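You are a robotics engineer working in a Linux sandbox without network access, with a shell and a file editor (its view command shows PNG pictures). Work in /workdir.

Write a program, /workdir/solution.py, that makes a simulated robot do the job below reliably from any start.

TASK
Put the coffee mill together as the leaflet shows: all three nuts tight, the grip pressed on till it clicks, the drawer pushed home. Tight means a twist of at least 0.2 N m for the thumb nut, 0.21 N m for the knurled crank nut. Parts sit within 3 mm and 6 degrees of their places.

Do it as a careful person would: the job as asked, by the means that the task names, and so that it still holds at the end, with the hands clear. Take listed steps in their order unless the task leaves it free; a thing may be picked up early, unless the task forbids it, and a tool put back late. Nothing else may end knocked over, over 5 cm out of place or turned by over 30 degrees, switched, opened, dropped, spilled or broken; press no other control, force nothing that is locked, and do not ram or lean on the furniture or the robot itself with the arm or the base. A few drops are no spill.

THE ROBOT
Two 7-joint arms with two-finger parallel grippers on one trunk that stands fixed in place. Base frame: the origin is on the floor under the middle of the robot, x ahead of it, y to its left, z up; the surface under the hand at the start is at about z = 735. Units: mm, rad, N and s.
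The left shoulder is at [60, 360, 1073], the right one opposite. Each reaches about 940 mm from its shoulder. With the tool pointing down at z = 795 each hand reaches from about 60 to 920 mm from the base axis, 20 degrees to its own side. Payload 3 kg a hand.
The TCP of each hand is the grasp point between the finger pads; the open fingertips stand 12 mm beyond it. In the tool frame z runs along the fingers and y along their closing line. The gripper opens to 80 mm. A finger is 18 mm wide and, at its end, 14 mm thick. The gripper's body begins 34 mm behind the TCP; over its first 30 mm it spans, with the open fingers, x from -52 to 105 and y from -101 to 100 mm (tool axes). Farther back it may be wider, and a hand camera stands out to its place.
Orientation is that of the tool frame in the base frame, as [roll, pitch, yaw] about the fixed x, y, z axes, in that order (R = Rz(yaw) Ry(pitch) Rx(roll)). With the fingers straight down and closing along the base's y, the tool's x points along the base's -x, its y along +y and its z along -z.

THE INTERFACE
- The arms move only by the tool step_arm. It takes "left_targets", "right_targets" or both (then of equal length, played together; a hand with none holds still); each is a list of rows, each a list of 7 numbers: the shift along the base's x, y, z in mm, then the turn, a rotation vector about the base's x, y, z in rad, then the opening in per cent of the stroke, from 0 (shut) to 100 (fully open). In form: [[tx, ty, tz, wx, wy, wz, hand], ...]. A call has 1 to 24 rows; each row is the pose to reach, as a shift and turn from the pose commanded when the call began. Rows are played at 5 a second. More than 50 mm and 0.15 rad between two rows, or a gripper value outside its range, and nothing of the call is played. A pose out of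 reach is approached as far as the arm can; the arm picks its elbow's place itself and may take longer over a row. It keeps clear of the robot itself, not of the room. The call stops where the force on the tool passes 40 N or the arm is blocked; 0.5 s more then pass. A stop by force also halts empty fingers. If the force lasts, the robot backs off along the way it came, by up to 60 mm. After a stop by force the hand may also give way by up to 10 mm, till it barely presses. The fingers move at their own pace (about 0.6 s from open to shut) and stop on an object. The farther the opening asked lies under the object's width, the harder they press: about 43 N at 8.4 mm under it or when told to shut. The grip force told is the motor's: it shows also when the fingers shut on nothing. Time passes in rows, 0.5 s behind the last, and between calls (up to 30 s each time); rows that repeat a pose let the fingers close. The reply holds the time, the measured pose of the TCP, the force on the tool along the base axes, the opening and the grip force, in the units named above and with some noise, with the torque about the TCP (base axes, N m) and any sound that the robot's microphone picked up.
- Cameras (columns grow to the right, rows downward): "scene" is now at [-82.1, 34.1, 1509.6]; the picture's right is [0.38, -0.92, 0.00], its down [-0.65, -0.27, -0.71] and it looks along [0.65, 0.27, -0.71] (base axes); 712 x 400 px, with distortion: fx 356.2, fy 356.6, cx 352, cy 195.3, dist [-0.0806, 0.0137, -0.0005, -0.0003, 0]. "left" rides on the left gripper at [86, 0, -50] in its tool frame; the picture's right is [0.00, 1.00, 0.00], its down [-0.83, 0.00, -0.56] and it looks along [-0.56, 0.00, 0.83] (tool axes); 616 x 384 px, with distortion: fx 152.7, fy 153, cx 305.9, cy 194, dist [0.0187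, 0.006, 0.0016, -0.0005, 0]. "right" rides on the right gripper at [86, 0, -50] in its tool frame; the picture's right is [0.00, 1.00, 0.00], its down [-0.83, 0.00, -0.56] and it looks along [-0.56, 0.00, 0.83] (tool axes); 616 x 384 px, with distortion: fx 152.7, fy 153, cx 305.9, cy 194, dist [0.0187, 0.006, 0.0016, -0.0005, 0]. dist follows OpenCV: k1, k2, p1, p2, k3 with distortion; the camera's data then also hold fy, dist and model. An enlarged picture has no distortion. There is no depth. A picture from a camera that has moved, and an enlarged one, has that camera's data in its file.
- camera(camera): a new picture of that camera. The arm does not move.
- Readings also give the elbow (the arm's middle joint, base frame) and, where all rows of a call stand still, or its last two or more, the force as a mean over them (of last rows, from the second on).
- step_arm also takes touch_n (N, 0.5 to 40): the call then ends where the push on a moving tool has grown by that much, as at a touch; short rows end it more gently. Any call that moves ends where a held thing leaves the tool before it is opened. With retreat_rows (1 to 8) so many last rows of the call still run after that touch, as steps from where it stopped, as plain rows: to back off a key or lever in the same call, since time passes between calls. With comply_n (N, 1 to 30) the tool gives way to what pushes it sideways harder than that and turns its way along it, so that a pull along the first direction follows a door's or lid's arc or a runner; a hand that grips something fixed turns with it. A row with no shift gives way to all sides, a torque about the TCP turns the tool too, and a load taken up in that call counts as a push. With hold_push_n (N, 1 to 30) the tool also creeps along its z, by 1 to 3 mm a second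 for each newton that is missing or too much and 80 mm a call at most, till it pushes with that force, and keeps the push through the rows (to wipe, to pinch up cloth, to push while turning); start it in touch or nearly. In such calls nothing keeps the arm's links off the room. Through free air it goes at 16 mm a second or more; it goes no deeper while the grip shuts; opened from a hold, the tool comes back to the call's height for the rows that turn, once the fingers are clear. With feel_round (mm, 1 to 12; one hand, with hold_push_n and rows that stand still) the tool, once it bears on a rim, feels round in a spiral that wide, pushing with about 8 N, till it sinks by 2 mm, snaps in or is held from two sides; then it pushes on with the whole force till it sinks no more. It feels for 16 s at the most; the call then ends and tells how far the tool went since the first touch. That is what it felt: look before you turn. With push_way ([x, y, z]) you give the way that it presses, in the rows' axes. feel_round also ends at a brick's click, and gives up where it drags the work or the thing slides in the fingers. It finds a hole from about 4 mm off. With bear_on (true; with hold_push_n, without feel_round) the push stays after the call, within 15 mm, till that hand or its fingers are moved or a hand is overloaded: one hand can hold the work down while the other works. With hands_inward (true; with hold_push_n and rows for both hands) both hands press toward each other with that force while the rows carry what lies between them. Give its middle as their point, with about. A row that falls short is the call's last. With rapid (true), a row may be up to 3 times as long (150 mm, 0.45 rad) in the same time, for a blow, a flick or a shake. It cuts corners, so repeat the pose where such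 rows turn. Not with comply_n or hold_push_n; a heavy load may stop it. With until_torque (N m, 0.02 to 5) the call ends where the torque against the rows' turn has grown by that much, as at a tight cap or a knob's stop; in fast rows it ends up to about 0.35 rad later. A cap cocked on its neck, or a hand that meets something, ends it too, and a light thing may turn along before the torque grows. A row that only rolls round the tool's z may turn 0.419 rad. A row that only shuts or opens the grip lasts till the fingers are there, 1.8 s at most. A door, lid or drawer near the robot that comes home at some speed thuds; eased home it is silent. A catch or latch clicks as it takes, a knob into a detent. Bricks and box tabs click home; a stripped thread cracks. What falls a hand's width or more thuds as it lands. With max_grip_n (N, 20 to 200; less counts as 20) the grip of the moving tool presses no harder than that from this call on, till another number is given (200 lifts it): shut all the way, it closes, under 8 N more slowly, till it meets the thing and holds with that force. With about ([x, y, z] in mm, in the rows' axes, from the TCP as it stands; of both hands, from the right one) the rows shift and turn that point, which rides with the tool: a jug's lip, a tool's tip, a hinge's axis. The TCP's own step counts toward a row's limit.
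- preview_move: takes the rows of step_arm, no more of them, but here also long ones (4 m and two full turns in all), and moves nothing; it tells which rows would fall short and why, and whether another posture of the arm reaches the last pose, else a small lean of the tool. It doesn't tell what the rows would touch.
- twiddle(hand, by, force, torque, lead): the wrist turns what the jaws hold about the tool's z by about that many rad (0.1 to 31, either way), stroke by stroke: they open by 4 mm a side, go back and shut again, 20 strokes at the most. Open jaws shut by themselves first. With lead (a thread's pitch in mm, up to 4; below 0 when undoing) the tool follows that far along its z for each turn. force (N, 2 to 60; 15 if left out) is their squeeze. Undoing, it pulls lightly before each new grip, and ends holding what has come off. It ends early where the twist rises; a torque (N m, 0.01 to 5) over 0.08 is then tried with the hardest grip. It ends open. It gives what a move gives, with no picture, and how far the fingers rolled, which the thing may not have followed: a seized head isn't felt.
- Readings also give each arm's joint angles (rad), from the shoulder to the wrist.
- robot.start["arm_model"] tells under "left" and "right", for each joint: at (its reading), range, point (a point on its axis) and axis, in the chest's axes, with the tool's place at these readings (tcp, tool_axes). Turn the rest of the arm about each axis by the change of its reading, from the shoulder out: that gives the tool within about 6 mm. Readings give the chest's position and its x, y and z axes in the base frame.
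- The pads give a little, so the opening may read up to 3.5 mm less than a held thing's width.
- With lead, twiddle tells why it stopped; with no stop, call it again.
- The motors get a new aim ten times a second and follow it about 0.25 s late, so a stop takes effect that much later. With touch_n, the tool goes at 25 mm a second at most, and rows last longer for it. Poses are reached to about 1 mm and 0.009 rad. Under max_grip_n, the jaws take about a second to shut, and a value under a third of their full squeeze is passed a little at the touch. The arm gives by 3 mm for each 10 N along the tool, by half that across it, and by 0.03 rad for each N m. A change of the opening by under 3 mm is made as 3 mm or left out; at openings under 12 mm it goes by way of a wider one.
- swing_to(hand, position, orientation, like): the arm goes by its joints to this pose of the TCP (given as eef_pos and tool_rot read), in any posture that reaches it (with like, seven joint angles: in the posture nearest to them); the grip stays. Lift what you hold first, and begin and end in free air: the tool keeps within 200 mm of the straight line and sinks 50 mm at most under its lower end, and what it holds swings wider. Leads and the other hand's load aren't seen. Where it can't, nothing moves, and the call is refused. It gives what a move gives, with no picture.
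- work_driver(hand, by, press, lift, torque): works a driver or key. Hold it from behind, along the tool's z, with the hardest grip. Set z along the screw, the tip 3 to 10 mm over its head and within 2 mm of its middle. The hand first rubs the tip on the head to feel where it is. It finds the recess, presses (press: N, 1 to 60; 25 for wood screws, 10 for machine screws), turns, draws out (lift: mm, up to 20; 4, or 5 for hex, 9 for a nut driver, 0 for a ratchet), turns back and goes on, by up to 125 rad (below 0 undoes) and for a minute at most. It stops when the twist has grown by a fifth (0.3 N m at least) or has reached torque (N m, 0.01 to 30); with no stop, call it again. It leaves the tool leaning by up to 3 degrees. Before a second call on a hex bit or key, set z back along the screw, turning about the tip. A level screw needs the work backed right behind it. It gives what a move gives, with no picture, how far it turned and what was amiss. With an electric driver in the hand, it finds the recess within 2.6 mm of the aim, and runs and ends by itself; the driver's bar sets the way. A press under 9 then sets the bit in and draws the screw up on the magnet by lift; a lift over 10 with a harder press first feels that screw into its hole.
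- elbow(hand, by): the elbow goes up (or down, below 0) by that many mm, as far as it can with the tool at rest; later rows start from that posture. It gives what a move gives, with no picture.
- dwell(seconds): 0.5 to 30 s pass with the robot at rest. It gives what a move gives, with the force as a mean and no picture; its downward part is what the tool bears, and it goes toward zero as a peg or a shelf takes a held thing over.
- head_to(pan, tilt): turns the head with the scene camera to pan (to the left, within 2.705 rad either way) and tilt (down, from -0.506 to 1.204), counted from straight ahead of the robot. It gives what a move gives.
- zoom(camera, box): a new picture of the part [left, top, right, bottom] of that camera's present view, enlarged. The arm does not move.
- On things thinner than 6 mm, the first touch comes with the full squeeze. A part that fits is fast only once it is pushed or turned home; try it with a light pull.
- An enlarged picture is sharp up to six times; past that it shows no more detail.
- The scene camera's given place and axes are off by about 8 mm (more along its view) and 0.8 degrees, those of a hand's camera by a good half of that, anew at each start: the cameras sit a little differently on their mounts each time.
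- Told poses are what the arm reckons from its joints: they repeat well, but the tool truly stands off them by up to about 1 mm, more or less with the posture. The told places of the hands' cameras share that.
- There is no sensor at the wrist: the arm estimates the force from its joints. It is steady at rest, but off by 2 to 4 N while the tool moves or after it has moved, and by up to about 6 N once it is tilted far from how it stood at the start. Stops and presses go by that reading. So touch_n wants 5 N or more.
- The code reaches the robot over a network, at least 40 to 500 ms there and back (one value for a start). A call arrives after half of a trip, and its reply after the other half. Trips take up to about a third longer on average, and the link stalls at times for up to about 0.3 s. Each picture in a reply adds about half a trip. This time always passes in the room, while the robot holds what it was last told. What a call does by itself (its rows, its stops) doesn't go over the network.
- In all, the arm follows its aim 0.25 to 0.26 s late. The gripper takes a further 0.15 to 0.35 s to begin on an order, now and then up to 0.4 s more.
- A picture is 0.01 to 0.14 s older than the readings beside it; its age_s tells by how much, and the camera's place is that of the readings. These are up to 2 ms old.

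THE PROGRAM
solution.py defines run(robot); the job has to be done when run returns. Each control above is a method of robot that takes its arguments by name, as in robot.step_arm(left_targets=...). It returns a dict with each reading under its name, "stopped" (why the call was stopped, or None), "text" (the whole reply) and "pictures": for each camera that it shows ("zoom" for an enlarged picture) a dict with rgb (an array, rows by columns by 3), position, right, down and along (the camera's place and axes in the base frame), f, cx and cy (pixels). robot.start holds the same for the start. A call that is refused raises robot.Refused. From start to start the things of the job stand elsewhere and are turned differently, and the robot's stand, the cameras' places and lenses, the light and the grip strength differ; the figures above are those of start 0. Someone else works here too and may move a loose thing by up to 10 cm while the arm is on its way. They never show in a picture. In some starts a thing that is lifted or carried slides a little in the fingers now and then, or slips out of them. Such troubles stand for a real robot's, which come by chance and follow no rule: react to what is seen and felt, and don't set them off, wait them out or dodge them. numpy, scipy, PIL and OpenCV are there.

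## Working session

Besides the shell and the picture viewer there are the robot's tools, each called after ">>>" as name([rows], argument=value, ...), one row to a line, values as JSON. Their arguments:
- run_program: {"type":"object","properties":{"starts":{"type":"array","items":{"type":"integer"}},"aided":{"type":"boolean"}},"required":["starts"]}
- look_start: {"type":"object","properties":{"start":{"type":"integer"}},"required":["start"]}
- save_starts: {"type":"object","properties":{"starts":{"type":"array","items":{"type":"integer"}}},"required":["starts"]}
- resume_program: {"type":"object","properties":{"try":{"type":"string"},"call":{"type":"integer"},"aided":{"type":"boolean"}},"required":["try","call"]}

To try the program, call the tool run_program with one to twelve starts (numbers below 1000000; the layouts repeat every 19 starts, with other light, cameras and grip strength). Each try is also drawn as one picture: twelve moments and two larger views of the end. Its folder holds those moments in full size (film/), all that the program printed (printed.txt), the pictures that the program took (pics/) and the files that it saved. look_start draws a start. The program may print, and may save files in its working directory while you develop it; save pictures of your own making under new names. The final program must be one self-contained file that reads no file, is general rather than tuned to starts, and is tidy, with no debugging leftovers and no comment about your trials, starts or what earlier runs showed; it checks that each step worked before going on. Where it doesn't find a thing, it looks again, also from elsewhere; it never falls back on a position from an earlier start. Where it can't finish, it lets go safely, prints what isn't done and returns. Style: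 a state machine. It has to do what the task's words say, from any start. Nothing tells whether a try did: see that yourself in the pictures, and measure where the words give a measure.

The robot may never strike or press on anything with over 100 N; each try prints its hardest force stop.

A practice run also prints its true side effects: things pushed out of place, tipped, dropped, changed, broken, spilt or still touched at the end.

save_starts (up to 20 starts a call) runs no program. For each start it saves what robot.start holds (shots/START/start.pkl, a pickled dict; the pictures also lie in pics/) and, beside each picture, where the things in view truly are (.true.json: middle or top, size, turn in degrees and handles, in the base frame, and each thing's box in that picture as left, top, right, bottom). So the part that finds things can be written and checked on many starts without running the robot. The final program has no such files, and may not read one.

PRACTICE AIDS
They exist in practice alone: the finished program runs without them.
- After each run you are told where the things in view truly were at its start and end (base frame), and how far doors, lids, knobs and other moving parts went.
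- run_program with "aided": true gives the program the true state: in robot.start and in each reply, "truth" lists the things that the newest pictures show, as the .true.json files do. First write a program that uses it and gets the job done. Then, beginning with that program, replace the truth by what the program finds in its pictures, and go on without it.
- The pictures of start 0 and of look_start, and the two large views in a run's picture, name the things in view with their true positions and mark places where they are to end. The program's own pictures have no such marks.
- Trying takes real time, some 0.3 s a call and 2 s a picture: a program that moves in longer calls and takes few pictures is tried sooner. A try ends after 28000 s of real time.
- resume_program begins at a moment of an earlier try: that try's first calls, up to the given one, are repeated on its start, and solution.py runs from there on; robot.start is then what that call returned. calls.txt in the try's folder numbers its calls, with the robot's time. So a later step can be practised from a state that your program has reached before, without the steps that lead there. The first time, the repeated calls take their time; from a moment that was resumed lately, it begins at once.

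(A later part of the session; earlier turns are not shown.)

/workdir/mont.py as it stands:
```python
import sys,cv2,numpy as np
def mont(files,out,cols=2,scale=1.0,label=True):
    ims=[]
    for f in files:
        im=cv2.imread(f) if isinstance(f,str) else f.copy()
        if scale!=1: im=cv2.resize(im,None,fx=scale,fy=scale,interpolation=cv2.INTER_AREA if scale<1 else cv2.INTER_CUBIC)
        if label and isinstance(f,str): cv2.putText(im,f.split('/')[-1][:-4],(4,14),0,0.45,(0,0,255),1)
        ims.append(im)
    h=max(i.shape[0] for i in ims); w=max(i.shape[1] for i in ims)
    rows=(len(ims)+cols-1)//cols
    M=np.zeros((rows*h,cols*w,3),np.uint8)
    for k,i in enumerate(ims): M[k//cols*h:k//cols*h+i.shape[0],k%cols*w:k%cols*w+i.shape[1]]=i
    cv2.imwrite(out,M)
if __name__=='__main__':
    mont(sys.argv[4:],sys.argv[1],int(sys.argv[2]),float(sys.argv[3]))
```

```bash
cd /workdir/runs/006_start0; cut -c1-250 printed.txt | head -24; python3 /workdir/mont.py /tmp/a.png 3 .6 o*.png
```

```text
0.9722222222222222 [ 5.32 -0.98  2.02] yaw -0.29 tilt [0.13 0.14]
locate hopper [616.12 770.82 735.73] yaw 0.00 tilt [-0.01 -0.04] 0.63 0.69
locate ring [540.28 594.63 734.62] yaw 174.79 tilt [0.01 0.02] 0.69 0.81
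locate case [546.37 468.73 734.14] yaw 178.63 tilt [-0.1  -0.05] 0.62 0.84
locate case [546.42 468.23 734.31] yaw 178.65 tilt [-0.07 -0.06] 0.65 0.89
locate case [546.5  467.87 734.38] yaw 178.65 tilt [ 0.06 -0.11] 0.67 0.94
[17] above t 23.6 [540.  595.2 786.6] yaw 29.20 tilt [ 0.03 -0.  ] F [-1.3  0.7  0.3] M [0.02, 0.12, -0.04] w 60.0 0.0
locate ring [537.38 593.2  734.64] yaw 174.83 tilt [0.   0.02] 0.08 0.05
   ! 19 step_arm stopped in row 2 (left hand): the force on the tool changed by as much as was asked; the commanded pose now lies on the row's line, as far along as the tool got ["stopped in row 2 (left hand): the force on the tool changed by as much
   ! 21 step_arm stopped in row 1 (left hand): the force on the tool passed its limit at 54 N (the readings are from after the stop); the commanded pose is now the measured one ['stops so far: 1, the hardest at 54 N', 'stopped in row 1 (left hand): t
   ! 22 step_arm stopped in row 1 (left hand): the force on the tool passed its limit at 50 N (the readings are from after the stop); the commanded pose is now the measured one ['stops so far: 2, the hardest at 54 N', 'stopped in row 1 (left hand): t
[22] at t 27.6 [542.6 593.8 775.9] yaw 28.20 tilt [-3.7  -0.69] F [-0.7  0.6  0.2] M [-0.01, -0.07, -0.01] w 60.0 0.1
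   ! 23 step_arm None ['stops so far: 2, the hardest at 54 N']
[23] shut t 29.1 [541.9 594.9 776. ] yaw 28.20 tilt [-3.59 -0.69] F [ 0.3 -0.7 -1.3] M [0.21, -0.09, -0.01] w 0.0 32.7
   ! 24 step_arm None ['stops so far: 2, the hardest at 54 N']
[24] up t 30.3 [541.2 594.4 806.1] yaw 28.20 tilt [-3.59 -0.69] F [ 0.1 -0.2 -1.1] M [0.04, -0.15, 0.09] w 0.0 32.4
inhand ring moved [1.05 0.83 1.32] yaw -0.04 tilt [ 1.13 -1.38] 0.03
   ! 26 step_arm None ['stops so far: 2, the hardest at 54 N']
   ! 27 step_arm None ['stops so far: 2, the hardest at 54 N']
   ! 28 step_arm None ['stops so far: 2, the hardest at 54 N']
   ! 29 step_arm None ['stops so far: 2, the hardest at 54 N']
[29] over t 35.5 [551.  469.9 862.6] yaw 32.04 tilt [-3.58 -2.52] F [ 0.2 -0.8 -0.7] M [-0.06, 0.01, 0.14] w 0.0 32.1
[551.19 470.   840.57] yaw 32.01 tilt [-3.38 -2.33]
inhand ring moved [-0.8  -0.03 -1.1 ] yaw 0.45 tilt [ 1.35 -1.4 ] 0.14
```

View /tmp/a.png

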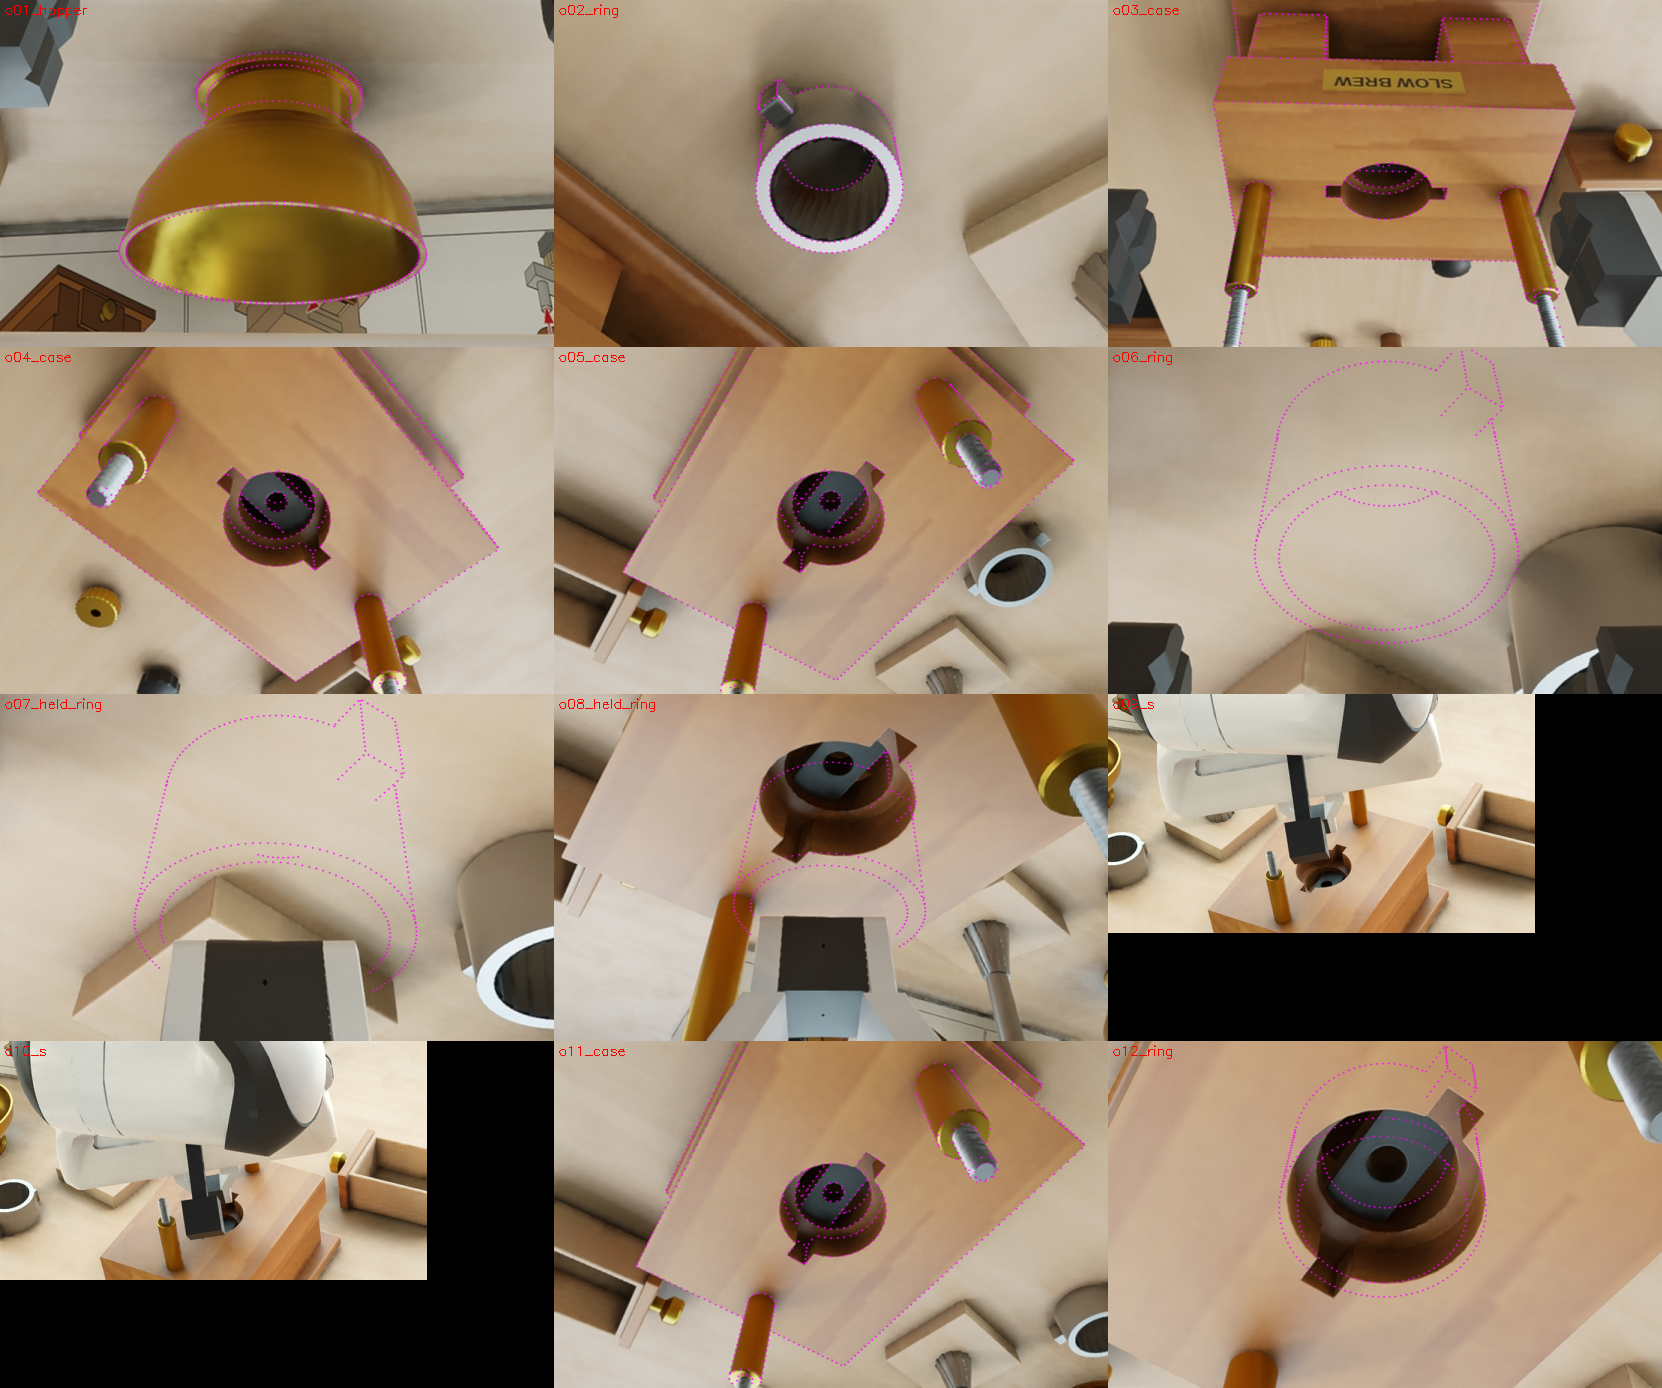

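```bash
cd /workdir && ls && cat mk.sh && wc -l src/* dev/* && cat src/a_geom.py src/b_parts.py
```

```text
dev
mk.sh
mont.py
pics
runs
shots
solution.py
src
start0
#!/bin/bash
cd /workdir; cat src/a_geom.py src/b_parts.py src/c_see.py src/d_arm.py dev/common.py $1 > solution.py
  170 src/a_geom.py
   59 src/b_parts.py
  153 src/c_see.py
  118 src/d_arm.py
   46 dev/common.py
   25 dev/e1.py
   40 dev/e2.py
   39 dev/e3.py
  107 dev/eng.py
   80 dev/fitdims.py
   16 dev/geo.py
   10 dev/grid.py
   55 dev/lib0.py
   47 dev/meas.py
   32 dev/tri.py
  997 total
import numpy as np
import cv2
from scipy.spatial.transform import Rotation

PI = np.pi


# ---------------------------------------------------------------- poses

def rot(vector):
    return Rotation.from_rotvec(vector).as_matrix()


def rotvec(matrix):
    return Rotation.from_matrix(matrix).as_rotvec()


def pose(place=(0, 0, 0), turn=None):
    T = np.eye(4)
    T[:3, 3] = place
    if turn is not None:
        T[:3, :3] = turn
    return T


def flat(x=0.0, y=0.0, z=0.0, yaw=0.0):
    return pose((x, y, z), rot((0, 0, yaw)))


def nudge(change):
    return pose(change[:3], rot(change[3:]))


def inv(T):
    return pose(-T[:3, :3].T @ T[:3, 3], T[:3, :3].T)


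def apply(T, points):
    return np.asarray(points) @ T[:3, :3].T + T[:3, 3]


def raised(T, height):
    return flat(z=height) @ T


def yaw_of(T):
    return np.arctan2(T[1, 0] - T[0, 1], T[0, 0] + T[1, 1])


def tilt_of(T):
    return np.arccos(np.clip(T[2, 2], -1, 1))


def wrap(angle, period=2 * PI):
    return (angle + period / 2) % period - period / 2


def unit(v):
    return v / (np.linalg.norm(v, axis=-1, keepdims=True) + 1e-12)


DOWN = pose(turn=np.diag([-1.0, 1.0, -1.0]))


# ---------------------------------------------------------------- solids

def segment(a, b, gap):
    """Points along a straight edge, each with the edge's direction."""
    a, b = np.asarray(a, float), np.asarray(b, float)
    n = max(1, round(np.linalg.norm(b - a) / gap))
    along = (np.arange(n)[:, None] + 0.5) / n
    return np.hstack([a + along * (b - a), np.tile(unit(b - a), (n, 1))])


def carry(T, edges):
    return np.hstack([apply(T, edges[:, :3]), edges[:, 3:6] @ T[:3, :3].T])


class Box:
    """A box; a single number for an axis stands for plus and minus that."""

    def __init__(self, x, y, z):
        self.ends = np.array([(-a, a) if np.isscalar(a) else a for a in (x, y, z)], float).T

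    def distance(self, P):
        d = np.maximum(self.ends[0] - P, P - self.ends[1])
        return np.maximum(np.maximum(d[..., 0], d[..., 1]), d[..., 2])

    def edges(self, eye, gap):
        found = []
        for k in range(3):
            for i, j in ((0, 0), (0, 1), (1, 0), (1, 1)):
                ends = self.ends.copy()
                ends[:, k - 1], ends[:, k - 2] = ends[i, k - 1], ends[j, k - 2]
                found.append(segment(*ends, gap))
        return np.vstack(found)


class Turned:
    """A solid of revolution from (radius, height) corners; `smooth` lists the rounded ones."""

    def __init__(self, corners, at=np.eye(4), smooth=()):
        self.r, self.z = np.array(corners, float).T
        self.at, self.back, self.smooth = at, inv(at), smooth

    def distance(self, P):
        P = apply(self.back, P)
        z = P[..., 2]
        radius = np.interp(z, self.z + 1e-6 * np.arange(len(self.z)), self.r)
        return np.maximum(np.hypot(P[..., 0], P[..., 1]) - radius,
                          np.maximum(self.z[0] - z, z - self.z[-1]))

    def edges(self, eye, gap):
        eye = apply(self.back, eye)
        far, side = max(np.hypot(eye[0], eye[1]), 1e-6), np.arctan2(eye[1], eye[0])
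        r, z = np.r_[0, self.r, 0], np.r_[self.z[0], self.z, self.z[-1]]
        outward, upward = np.diff(z), -np.diff(r)
        found = []
        for i in range(1, len(r) - 1):
            n = max(10, int(2 * PI * r[i] / gap))
            a = (np.arange(n) + 0.5) * 2 * PI / n
            if i - 1 in self.smooth:
                facing = [outward[k] * (far * np.cos(a - side) - r[i]) + upward[k] * (eye[2] - z[i]) > 0
                          for k in (i - 1, i)]
                a = a[facing[0] != facing[1]]
            c, s = np.cos(a), np.sin(a)
            found.append(np.c_[r[i] * c, r[i] * s, z[i] + 0 * c, -s, c, 0 * c])
            graze = (r[i] - upward[i] * (eye[2] - z[i]) / outward[i]) / far if outward[i] > 0 else 1
            if abs(graze) < 1:
                for b in (side - np.arccos(graze), side + np.arccos(graze)):
                    found.append(segment(*[(r[j] * np.cos(b), r[j] * np.sin(b), z[j]) for j in (i, i + 1)], gap))
        return carry(self.at, np.vstack(found))


def rod(radius, bottom, top, x=0.0):
    return Turned([(radius, bottom), (radius, top)], flat(x))


class Solid:
    """A union of pieces with holes cut into it."""

    def __init__(self, *pieces, holes=()):
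        self.pieces, self.holes = pieces, holes

    def distance(self, P):
        d = np.min([piece.distance(P) for piece in self.pieces], 0)
        for hole in self.holes:
            d = np.maximum(d, -hole.distance(P))
        return d

    def edges(self, eye, gap):
        """The creases and outlines that lie on the solid's surface."""
        found = []
        ring = np.arange(8)[:, None] * PI / 4 + 0.1
        for piece in (*self.pieces, *self.holes):
            E = piece.edges(eye, gap)
            u = unit(np.cross(E[:, 3:], (0.3, 0.5, 0.8)))[:, None]
            v = np.cross(E[:, None, 3:], u)
            inside = (self.distance(E[:, None, :3] + 0.2 * (u * np.cos(ring) + v * np.sin(ring))) < 0).sum(1)
            flush = (inside == 4) & (isinstance(piece, Box) or piece in self.holes)
            found.append(E[(inside > 0) & (inside < 8) & ~flush])
        return np.vstack(found)

    def hides(self, P, eye):
        steps = np.r_[np.arange(0.5, 6, 0.5), np.arange(6, 40, 1.2), np.arange(40, 190, 2.5)]
        return (self.distance(P[:, None] + unit(eye - P)[:, None] * steps[:, None]) < -0.1).any(1)

    def outline(self, eye, gap):
        E = self.edges(eye, gap)
        return E[~self.hides(E[:, :3], eye)]


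# ---------------------------------------------------------------- the mill's parts (mm, origin in the foot)

POST_X, DECK, SHOULDER, CRANK_ARM = 60.0, 80.5, 126.0, 81.7
SEATS = dict(ring=66.0, spindle=62.0, hopper=DECK, bridge=SHOULDER, thumb=136.0,
             crank=155.5, knurled=167.5, grip=164.5)

SHAPES = dict(
    case=Solid(
        Solid(Box(80, 66, (0, 7)), Box(66, 48.5, (7, 53)), Box(74, 58, (53, DECK)),
              *[Turned([(6.4, DECK), (6.4, SHOULDER), (3, SHOULDER), (3, 146.3), (2, 147.3)], flat(x))
                for x in (-POST_X, POST_X)],
              holes=[Box(31, (-48.5, 44), (7, 53)), Box(28.5, 4.6, (66, DECK)),
                     Turned([(16.5, 53), (16.5, 66), (21.6, 66), (21.6, DECK)])]),
        Solid(Box(20, 8.4, (54, 62.3)), holes=[rod(4.6, 54, 62.3)])),
    ring=Solid(rod(21, 0, 27), Box(27.6, 3.6, (0, 13)), holes=[Turned([(14.5, 0), (17.2, 27)])]),
    spindle=Solid(Turned([(4, -8), (4, 0), (13.3, 0), (7.1, 27), (6, 27), (6, 93.6)]),
                  Box(3.4, 3.4, (93.6, 105)), Turned([(3, 105), (3, 117.2), (2, 118.2)])),
    block=Solid(Box(35, 35, (0, 14))),
    hopper=Solid(Turned([(29, 0), (29, 2), (25, 2), (25, 13), (34, 22), (41, 34), (44.3, 45)], smooth=(4, 5)),
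                 holes=[Turned([(21.8, 0), (21.8, 15), (31, 23), (38.5, 34), (42.2, 45)], smooth=(2, 3))]),
    bridge=Solid(Box(71, 10.8, (0, 10)), rod(9.8, 10, 10.4),
                 holes=[rod(6.5, 0, 10.4), rod(4.1, 0, 10, -POST_X), rod(4.1, 0, 10, POST_X)]),
    thumb=Solid(Turned([(13.2, 0), (13.2, 14), (12.3, 15)]), holes=[rod(3.35, 0, 15)]),
    crank=Solid(Box(11, 11, (0, 12)), Box((11, 90.5), 6.5, (0, 9)),
                Turned([(3.9, 9), (3.9, 26), (2.9, 27)], flat(CRANK_ARM)), holes=[Box(4.3, 4.3, (0, 12))]),
    knurled=Solid(Turned([(14.6, 0), (14.6, 16), (13.7, 17.3), (7, 19.3), (1, 20)], smooth=(3, 4))),
    grip=Solid(Turned([(10.3, 0), (10.3, 8.4), (15.2, 17.6), (15.8, 24.6), (14.7, 29.6), (10.6, 33), (4, 34.3)],
                      smooth=(1, 2, 3, 4, 5, 6))),
    drawer=Solid(Box(28.3, (0, 91.2), (0, 37.5)), Box(33.4, (-8.6, 0), (0, 38)),
                 Turned([(5, 8.6), (5, 15.8), (9.5, 19.8), (9.5, 27.1), (8, 28.6)], pose((0, 0, 20.3), rot((PI / 2, 0, 0)))),
                 holes=[Box(25.1, (3.2, 88), (3.5, 37.5))]))


def hand_shape(opening):
    """The gripper in its tool frame."""
    half = opening / 2
    fingers = [Box(width, sorted((side * (half + near), side * (half + far))), z)
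               for side in (-1, 1)
               for width, near, far, z in ((9, 0, 14.5, (-5.5, 12)), (10, 7, 20, (-14, -5.5)),
                                           (10.5, 12, 26.5, (-24, -14)), (10.5, 8, 26.5, (-34, -24)))]
    return Solid(*fingers, Box(21, 102, (-60, -34)), Box(31, 104, (-105, -60)), Box((-52, -21), 16, (-80, -37)))


def pad_edges(opening):
    """The crisp edges of both finger pads that the hand's camera sees."""
    x, top, mid, groove, deep = 8.8, -5.4, 3.38, 2.19, 1.57
    rim = [(x, 7, top), (x, 0, top), (groove, 0, top), (0, deep, top), (-groove, 0, top), (-x, 0, top), (-x, 7, top)]
    lines = list(zip(rim, rim[1:])) + [
        ((x, deep, mid), (x, 0, mid + groove)), ((x, deep, mid), (x, 0, mid - groove)),
        ((6.89, 0.5, 11.3), (6.89, 8, 11.3)), ((-x, 0, top), (-x, 0, mid - groove)),
        ((x, 9.51, top + 1), (x, 9.51, 9)), ((x, 14.23, top + 1), (x, 14.23, 9))]
    found = []
    for side in (-1, 1):
        for line in lines:
            a, b = (np.array(line) + (0, opening / 2, 0)) * (1, side, 1)
            found.append(segment(a + 0.3 * unit(b - a), b - 0.3 * unit(b - a), 0.5))
    return np.vstack(found)
```

```bash
cd /workdir && cat src/c_see.py src/d_arm.py dev/common.py dev/e3.py
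```

```text
# ---------------------------------------------------------------- seeing

class View:
    """A picture with its camera's pose; `blinds` are (solid, pose) pairs that may hide things."""

    def __init__(self, picture, camera=None, blinds=()):
        self.f = np.array([picture["f"], picture.get("fy", picture["f"])])
        self.centre = np.array([picture["cx"], picture["cy"]])
        self.dist = np.array(picture.get("dist", np.zeros(5)), float)
        self.rgb = picture["rgb"]
        self.size = np.array(self.rgb.shape[1::-1])
        self.T = camera_pose(picture) if camera is None else camera
        self.blinds = list(blinds)
        self.image = cv2.GaussianBlur(self.rgb.astype(np.float32), (0, 0), 0.7)
        self.fields = {}

    def project(self, P):
        q = apply(inv(self.T), P)
        q = q[..., :2] / np.maximum(q[..., 2:], 1e-3)
        return q * self.f + self.centre

    def scale(self, point):
        """Pixels for each mm at a point."""
        return self.f[0] / max(apply(inv(self.T), point)[2], 1.0)

    def inside(self, pixels, margin=3):
        return ((pixels > margin) & (pixels < self.size - 1 - margin)).all(-1)

    def across(self, edges):
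        """Pixels of edge points and the unit normals there."""
        pixels = self.project(edges[:, :3])
        along = unit(self.project(edges[:, :3] + 0.1 * edges[:, 3:]) - pixels)
        return pixels, np.c_[along[:, 1], -along[:, 0]]

    def outline(self, shape, T, gap):
        eye = self.T[:3, 3]
        E = shape.outline(apply(inv(T), eye), gap)
        P = apply(T, E[:, :3])
        keep = self.inside(self.project(P))
        for solid, place in self.blinds:
            keep[keep] = ~solid.hides(apply(inv(place), P[keep]), apply(inv(place), eye))
        return E[keep]

    def seek(self, pixels, normals, reach):
        """How far along its normal the best image edge lies from each pixel, and its contrast."""
        d = np.arange(-reach - 1, reach + 1.01, 0.5)
        along = np.c_[-normals[:, 1], normals[:, 0]]
        line = (pixels[:, None] + normals[:, None] * d[:, None])
        strip = np.mean([sample(self.image, line + k * along[:, None], cv2.INTER_CUBIC) for k in (-2, 0, 2)], 0)
        slope = np.linalg.norm(strip[:, 2:] - strip[:, :-2], axis=2)
        a, b, c = slope[:, :-2], slope[:, 1:-1], slope[:, 2:]
        peak = (b > a) & (b >= c) & (b > 3)
        offset = d[2:-2] + 0.25 * (a - c) / np.minimum(a - 2 * b + c, -1e-6) * peak
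        best = (peak * b / (b + 15) * np.exp(-0.5 * (offset / (0.6 * reach)) ** 2)).argmax(1)
        each = np.arange(len(best))
        return offset[each, best], (b * peak)[each, best]

    def field(self, blur):
        """Edge strength (0 to 1) times the cosine and sine of twice the edge normal's angle."""
        blur = 2.0 ** (round(2 * np.log2(max(blur, 0.7))) / 2)
        if blur not in self.fields:
            soft = cv2.GaussianBlur(self.rgb.astype(np.float32), (0, 0), max(0.7, blur / 2))
            gx, gy = (cv2.Sobel(soft, cv2.CV_32F, *d, scale=max(1, blur / 1.4) / 8) for d in ((1, 0), (0, 1)))
            xx, yy, xy = (gx * gx).sum(2), (gy * gy).sum(2), (gx * gy).sum(2)
            both = np.dstack([xx - yy, 2 * xy]) / (xx + yy + 40)[..., None]
            self.fields[blur] = cv2.GaussianBlur(both, (0, 0), blur / 2)
        return self.fields[blur]


def camera_pose(picture):
    u, _, v = np.linalg.svd(np.array([picture["right"], picture["down"], picture["along"]]).T)
    return pose(picture["position"], u @ v)


def sample(image, pixels, how=cv2.INTER_LINEAR):
    pixels = pixels.astype(np.float32)
    return cv2.remap(image, pixels[..., 0], pixels[..., 1], how, borderMode=cv2.BORDER_CONSTANT)


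def agreement(view, edges, shifts, blur):
    """For each shift of the edges, the sum of their agreement with the picture's edges."""
    _, n = view.across(edges)
    twice = np.c_[n[:, 0] ** 2 - n[:, 1] ** 2, 2 * n[:, 0] * n[:, 1]].astype(np.float32)
    seen = sample(view.field(blur), view.project(edges[None, :, :3] + shifts[:, None]))
    return np.einsum("spk,pk->s", seen, twice)


def snap(outline, T, views, spread, reaches, pivot=None):
    """Moves pose T till the edges from outline(view, T) lie on the pictures' edges.

    `spread` is how far each of the six degrees of freedom may be off, about the frame `pivot`.
    Returns the pose and the share of the edge points that met an edge.
    """
    pivot = T if pivot is None else pivot
    start, back, x = T, inv(pivot), np.zeros(6)
    tiny = np.diag([1e-2] * 3 + [1e-4] * 3)
    prior = np.diag(np.asarray(spread, float) ** -2)

    def placed(change):
        return pivot @ nudge(change) @ back @ start

    for k, reach in enumerate(reaches):
        if k in (0, 2):
            outlines = [outline(view, placed(x)) for view in views]
        rows, gaps, weights = [], [], []
        for view, E in zip(views, outlines):
            if len(E):
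                pixels, normals = view.across(carry(placed(x), E))
                offset, contrast = view.seek(pixels, normals, reach)
                rows.append(np.array([((view.project(apply(placed(x + d), E[:, :3])) - pixels) * normals).sum(1) / d.sum()
                                      for d in tiny]).T)
                gaps.append(offset)
                weights.append(contrast / (contrast + 8))
        if not rows:
            return start, 0.0
        J, gap, weight = np.vstack(rows), np.concatenate(gaps), np.concatenate(weights)
        change = np.zeros(6)
        for soft in np.geomspace(reach, max(0.7, reach / 4), 8):
            w = weight / (1 + ((gap - J @ change) / soft) ** 2) ** 2 / 4
            change = np.linalg.solve(J.T @ (J * w[:, None]) + prior, J.T @ (w * gap) - prior @ x)
        x = x + change
    met = (abs(gap - J @ change) < 1.2) & (weight > 0.35)
    return placed(x), float(met.mean())


def refine(shape, T, views, spread, pivot=None, reaches=(8, 5, 4, 3, 2.5)):
    def outline(view, place):
        return view.outline(shape, place, max(0.5, 4.5 / view.scale(place[:3, 3])))
    return snap(outline, T, views, spread, reaches, pivot)


def search(shape, T, views, axes, span, grain, turns=(np.eye(4),)):
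    """The best of the poses turn @ T, shifted by up to `span` along two axes in steps of `grain`."""
    steps = np.arange(-span, span + grain / 2, grain)
    shifts = np.stack(np.meshgrid(steps, steps), -1).reshape(-1, 2) @ np.asarray(axes, float)
    best = (-1.0, T)
    for turn in turns:
        place, total, count = turn @ T, np.zeros(len(shifts)), 0
        for view in views:
            E = carry(place, view.outline(shape, place, 2.5 * grain))
            if len(E):
                total += agreement(view, E, shifts, grain * view.scale(place[:3, 3]))
                count += len(E)
        k = total.argmax()
        best = max(best, (total[k] / (count + 5), pose(shifts[k]) @ place), key=lambda pair: pair[0])
    return best[1], best[0]


def about(T, vector):
    """A turn by a rotation vector given in frame T, about its origin."""
    return T @ pose(turn=rot(vector)) @ inv(T)


# ---------------------------------------------------------------- the arms

class Arm:
    def __init__(self, job, side):
        self.job, self.side = job, side
        self.sign = 1 if side == "left" else -1
        start = job.robot.start
        self.lens = start["pictures"][side]
        self.shoulder = np.array(start["chest position"]) + start["arm_model"][side]["point"][0] if "arm_model" in start else np.array([60,360*self.sign,1073.])
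        self.mount = pose((86,0,-50.6),np.array([[0,1,0],[-.8265,0,-.563],[-.563,0,.8265]]).T)
        self.opening = self.width if self.read("grip_force") < 5 else 0.0
        self.held = None

    def read(self, name):
        return self.job.reading[f"{self.side}_{name}"]

    @property
    def T(self):
        return pose(self.read("eef_pos"), Rotation.from_euler("xyz", self.read("tool_rot")).as_matrix())

    @property
    def width(self):
        return self.read("grip_width")

    @property
    def force(self):
        return np.array(self.read("wrist_force"))

    def bearing(self, T):
        return np.arctan2(T[1, 3] - self.shoulder[1], T[0, 3] - self.shoulder[0])

    def twist(self, T):
        """The wrist's turn at a pose, counted from the middle of its range."""
        return wrap(self.sign * (yaw_of(T @ DOWN) - self.bearing(T)) + 0.785)

    def stretch(self, T):
        """The distance from the shoulder to the wrist at a pose."""
        above = apply(T, (0, 0, -207)) - self.shoulder
        along = above @ T[:3, 2]
        return np.hypot(along, np.linalg.norm(above - along * T[:3, 2]) - 88)

    def between(self, A, B, pace=45.0, swing=0.14):
        """Poses from A to B that turn the way the wrist can go."""
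        yaws = [yaw_of(T @ DOWN) for T in (A, B)]
        leans = [rotvec((flat(yaw=-yaw) @ T @ DOWN)[:3, :3]) for yaw, T in zip(yaws, (A, B))]
        turn = wrap(yaws[1] - yaws[0])
        now = self.sign * (self.read("joint angles")[6] + 0.785) * self.sign
        wanted = self.sign * (self.twist(B) - self.twist(A)) + wrap(self.bearing(B) - self.bearing(A))
        if abs(turn) > 0.6:
            turn += 2 * PI * round((wanted - turn) / (2 * PI))
        angle = np.hypot(turn, np.linalg.norm(leans[1] - leans[0]))
        n = max(1, int(np.ceil(max(np.linalg.norm(B[:3, 3] - A[:3, 3]) / pace, angle / swing))))
        return [flat(*(A[:3, 3] + s * (B[:3, 3] - A[:3, 3])), yaws[0] + s * turn)
                @ pose(turn=rot(leans[0] + s * (leans[1] - leans[0]))) @ DOWN for s in np.arange(1, n + 1) / n]

    def rows(self, poses, origin):
        return [[float(v) for v in (*(T[:3, 3] - origin[:3, 3]), *rotvec(T[:3, :3] @ origin[:3, :3].T),
                                    np.clip(self.opening / 0.8, 0, 100))] for T in poses]

    def play(self, poses, **options):
        """Runs through the poses; returns why it stopped early, or None."""
        origin = self.T
        for k in range(0, len(poses), 20):
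            part = poses[k:k + 20]
            stop = self.job.call("step_arm", **{f"{self.side}_targets": self.rows(part, origin)}, **options)["stopped"]
            if stop:
                return stop
            origin = part[-1]
        return None

    def go(self, *goals, pace=45.0, swing=0.14, rest=0, **options):
        poses = [self.T]
        for goal in goals:
            poses += self.between(poses[-1], goal, pace, swing)
        return self.play(poses[1:] + poses[-1:] * rest, **options)

    def settle(self, goal, within=0.25):
        for _ in range(3):
            error = inv(goal) @ self.T
            if np.linalg.norm(error[:3, 3]) < within and np.linalg.norm(rotvec(error[:3, :3])) < 0.004:
                break
            self.go(goal)

    def jaws(self, opening, **options):
        self.opening = opening
        self.play([self.T], **options)

    def picture(self, point, radius):
        """An enlarged picture round a point, from the hand's camera."""
        camera = self.T @ self.mount
        q = apply(inv(camera), point)
        ray = q[:2] / q[2]
        k1, k2 = self.lens["dist"][:2]
        size = np.array(self.lens["rgb"].shape[1::-1], float)
        middle = ray * (1 + k1 * (ray @ ray) + k2 * (ray @ ray) ** 2) * self.lens["f"] + (self.lens["cx"], self.lens["cy"])
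        half = size / 2 * np.clip(self.lens["f"] * radius * (1 + ray[1] ** 2) ** 0.5 / q[2] / (size[1] / 2), 1 / 6, 0.99)
        middle = np.clip(middle, half + 0.01, size - half - 0.01)
        shot = self.job.call("zoom", camera=self.side, box=[float(v) for v in (*(middle - half), *(middle + half))])
        return View(shot["pictures"]["zoom"], camera, [(hand_shape(self.width), self.T)])

    def calibrate(self):
        """Finds where the camera truly sits, from the look of the open finger pads."""
        views = [self.picture(apply(self.T, (0, side * (self.width / 2 + 5), 0)), 19) for side in (-1, 1)]
        pads = pad_edges(self.width - 0.15)
        for view in views:
            view.T = self.mount

        def outline(view, T):
            return pads[view.inside(view.project(apply(T, pads[:, :3])))]

        steps = np.arange(-9, 9.1, 0.75)
        shifts = np.stack(np.meshgrid(steps, steps, steps), -1).reshape(-1, 3)
        scores = sum(agreement(view, outline(view, np.eye(4))[::3], shifts, 6) for view in views)
        T, share = snap(outline, pose(shifts[scores.argmax()]), views, [3] * 3 + [0.008] * 3, (10, 7, 5, 3, 2.5, 2.5))
        self.mount = inv(T) @ self.mount
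        return share

import pickle, os, time
np.set_printoptions(precision=2,suppress=True,linewidth=200)
def desc(T):
    return f'{T[:3,3].round(2)} yaw {np.degrees(yaw_of(T)):.2f} tilt {np.degrees(rotvec((flat(yaw=-yaw_of(T))@T)[:3,:3])[:2]).round(2)}'
COUNT=[0]
def overlay(view,items,name,s=1.5):
    im=cv2.resize(view.rgb[...,::-1],None,fx=s,fy=s,interpolation=cv2.INTER_CUBIC)
    for shape,T in items:
        E=view.outline(shape,T,6/view.scale(T[:3,3]))
        for u in view.project(apply(T,E[:,:3])): cv2.circle(im,(int((u[0]+.5)*s*8-4),int((u[1]+.5)*s*8-4)),7,(255,0,255),-1,cv2.LINE_AA,3)
    COUNT[0]+=1; cv2.imwrite(f'o{COUNT[0]:02d}_{name}.png',im)
class J:
    def __init__(s,robot):
        s.robot=robot; s.reading=robot.start; s.truth=robot.start.get('truth'); s.n=0
        if 'arm_model' not in robot.start:
            st=pickle.load(open(f'/workdir/shots/{START}/start.pkl','rb')); robot.start['pictures']=st['pictures']
    def call(s,name,**k):
        r=getattr(s.robot,name)(**k); s.n+=1
        if 'left_eef_pos' in r: s.reading=r
        if 'truth' in r: s.truth=r['truth']
        if name not in('zoom','camera'):
            extra=[l for l in r['text'].split('\n') if not l.startswith(('t:','left_','right_','chest','head ','left joints','right joints'))]
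            if extra or r['stopped']: print('   !',s.n,name,r['stopped'],extra)
        return r
    def show(s,a,tag=''):
        print(f'[{s.n}]',tag,'t',s.reading['t'],desc(a.T@DOWN),'F',a.force,'M',a.read('wrist_torque'),'w',a.width,a.read('grip_force'))
    def true(s,name):
        return [(t['centre'],t['yaw'],t['tilt']) for t in s.truth if name in t['name']]
    def scene(s,P,rad,name):
        c=s.robot.start['pictures']['scene']; v=View(c); uv=v.project(np.array(P,float)); h=max(25,rad*v.scale(np.array(P,float))); 
        r=s.call('zoom',camera='scene',box=[float(x) for x in(uv[0]-h*1.78,uv[1]-h,uv[0]+h*1.78,uv[1]+h)])
        COUNT[0]+=1; cv2.imwrite(f'o{COUNT[0]:02d}_{name}.png',r['pictures']['zoom']['rgb'][...,::-1])
TABLE_SPREAD=[5,5,.7,.003,.003,.1]
HAND_SPREAD=[3,.3,3,.02,.1,.02]
XY=[(1,0,0),(0,1,0)]
def locate(a,kind,T,centre,rad,turns=(0,)):
    v=a.picture(apply(T,centre),rad)
    T,sc=search(SHAPES[kind],T,[v],XY,4,1,[about(T,(0,0,t)) for t in turns])
    T,q=refine(SHAPES[kind],T,[v],TABLE_SPREAD)
    print('locate',kind,desc(T),round(sc,2),round(q,2)); overlay(v,[(SHAPES[kind],T)],kind); return T
def inhand(a,kind,G,centre,rad,spread=HAND_SPREAD):
    T=a.T@G; v=a.picture(apply(T,centre),rad)
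    T,q=refine(SHAPES[kind],T,[v],spread,pivot=a.T)
    G2=inv(a.T)@T
    print('inhand',kind,'moved',desc(inv(G)@G2),round(q,2)); overlay(v,[(SHAPES[kind],T)],'held_'+kind); return G2
START=0
def run(robot):
    j=J(robot); a=Arm(j,'left'); b=Arm(j,'right'); Z=735
    b.go(flat(380,-350,1100)@DOWN)
    a.go(flat(480,250,1000)@DOWN)
    m0=a.mount; print(a.calibrate(), desc(a.mount@inv(m0)))
    C=flat(547,468,Z,np.radians(179))
    # hopper side views
    H=flat(619,771,Z)
    a.go(flat(480,600,1000)@DOWN,flat(500,780,930)@DOWN,flat(480,780,790)@DOWN,rest=1)
    H=locate(a,'hopper',H,(0,0,25),45)
    v=a.picture(apply(H,(0,0,22)),32); pickle.dump((v.rgb,v.f,v.centre,v.T,H),open('hop.pkl','wb'))
    # ring
    R=flat(541,595,Z,np.radians(174))
    a.go(flat(480,780,900)@DOWN,flat(520,610,920,-.8)@DOWN,rest=1)
    R=locate(a,'ring',R,(0,0,15),35,(-.05,0,.05))
    # case from front
    a.go(flat(530,590,915,-1.57)@DOWN,rest=1); C=locate(a,'case',C,(0,0,70),80)
    v=a.picture(apply(C,(0,-50,30)),45); pickle.dump((v.rgb,v.f,v.centre,v.T,C),open('front.pkl','wb'))
    a.go(flat(547,468,930,-.8)@DOWN,rest=1); C=locate(a,'case',C,(0,0,80),70)
    a.go(flat(547,468,930,.6)@DOWN,rest=1); C=locate(a,'case',C,(0,0,80),70)
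    G=flat(0,0,28,np.pi+.6)@DOWN
    a.opening=60
    a.go(raised(R@G,160),raised(R@G,25),rest=1); j.show(a,'above')
    R=locate(a,'ring',R,(0,0,15),30)
    a.go(R@G,pace=10,touch_n=10); a.settle(R@G); j.show(a,'at')
    a.jaws(0); j.show(a,'shut')
    G=inv(a.T)@R
    a.go(raised(a.T,30),pace=10);j.show(a,'up'); G=inhand(a,'ring',G,(0,0,15),28)
    goal=C@flat(z=SEATS['ring'])@inv(G)
    a.go(raised(a.T,140),raised(goal,100),raised(goal,22),rest=1); a.settle(raised(goal,22)); j.show(a,'over'); print(desc(goal@DOWN))
    G=inhand(a,'ring',G,(0,0,15),40)
    goal=C@flat(z=SEATS['ring'])@inv(G)
    j.scene(C[:3,3]+(0,0,120),90,'s')
    a.go(raised(goal,-1.5),pace=4,touch_n=7); j.show(a,'down')
    j.scene(C[:3,3]+(0,0,120),90,'s')
    a.jaws(55); a.go(raised(a.T,90)); C=locate(a,'case',C,(0,0,80),70); print(j.true('ring'),j.true('case'))
    locate(a,'ring',C@flat(z=66),(0,0,20),30)
    pickle.dump(dict(mount=a.mount,C=C,H=H),open('/tmp/state.pkl' if 0 else 'state.pkl','wb'))
```

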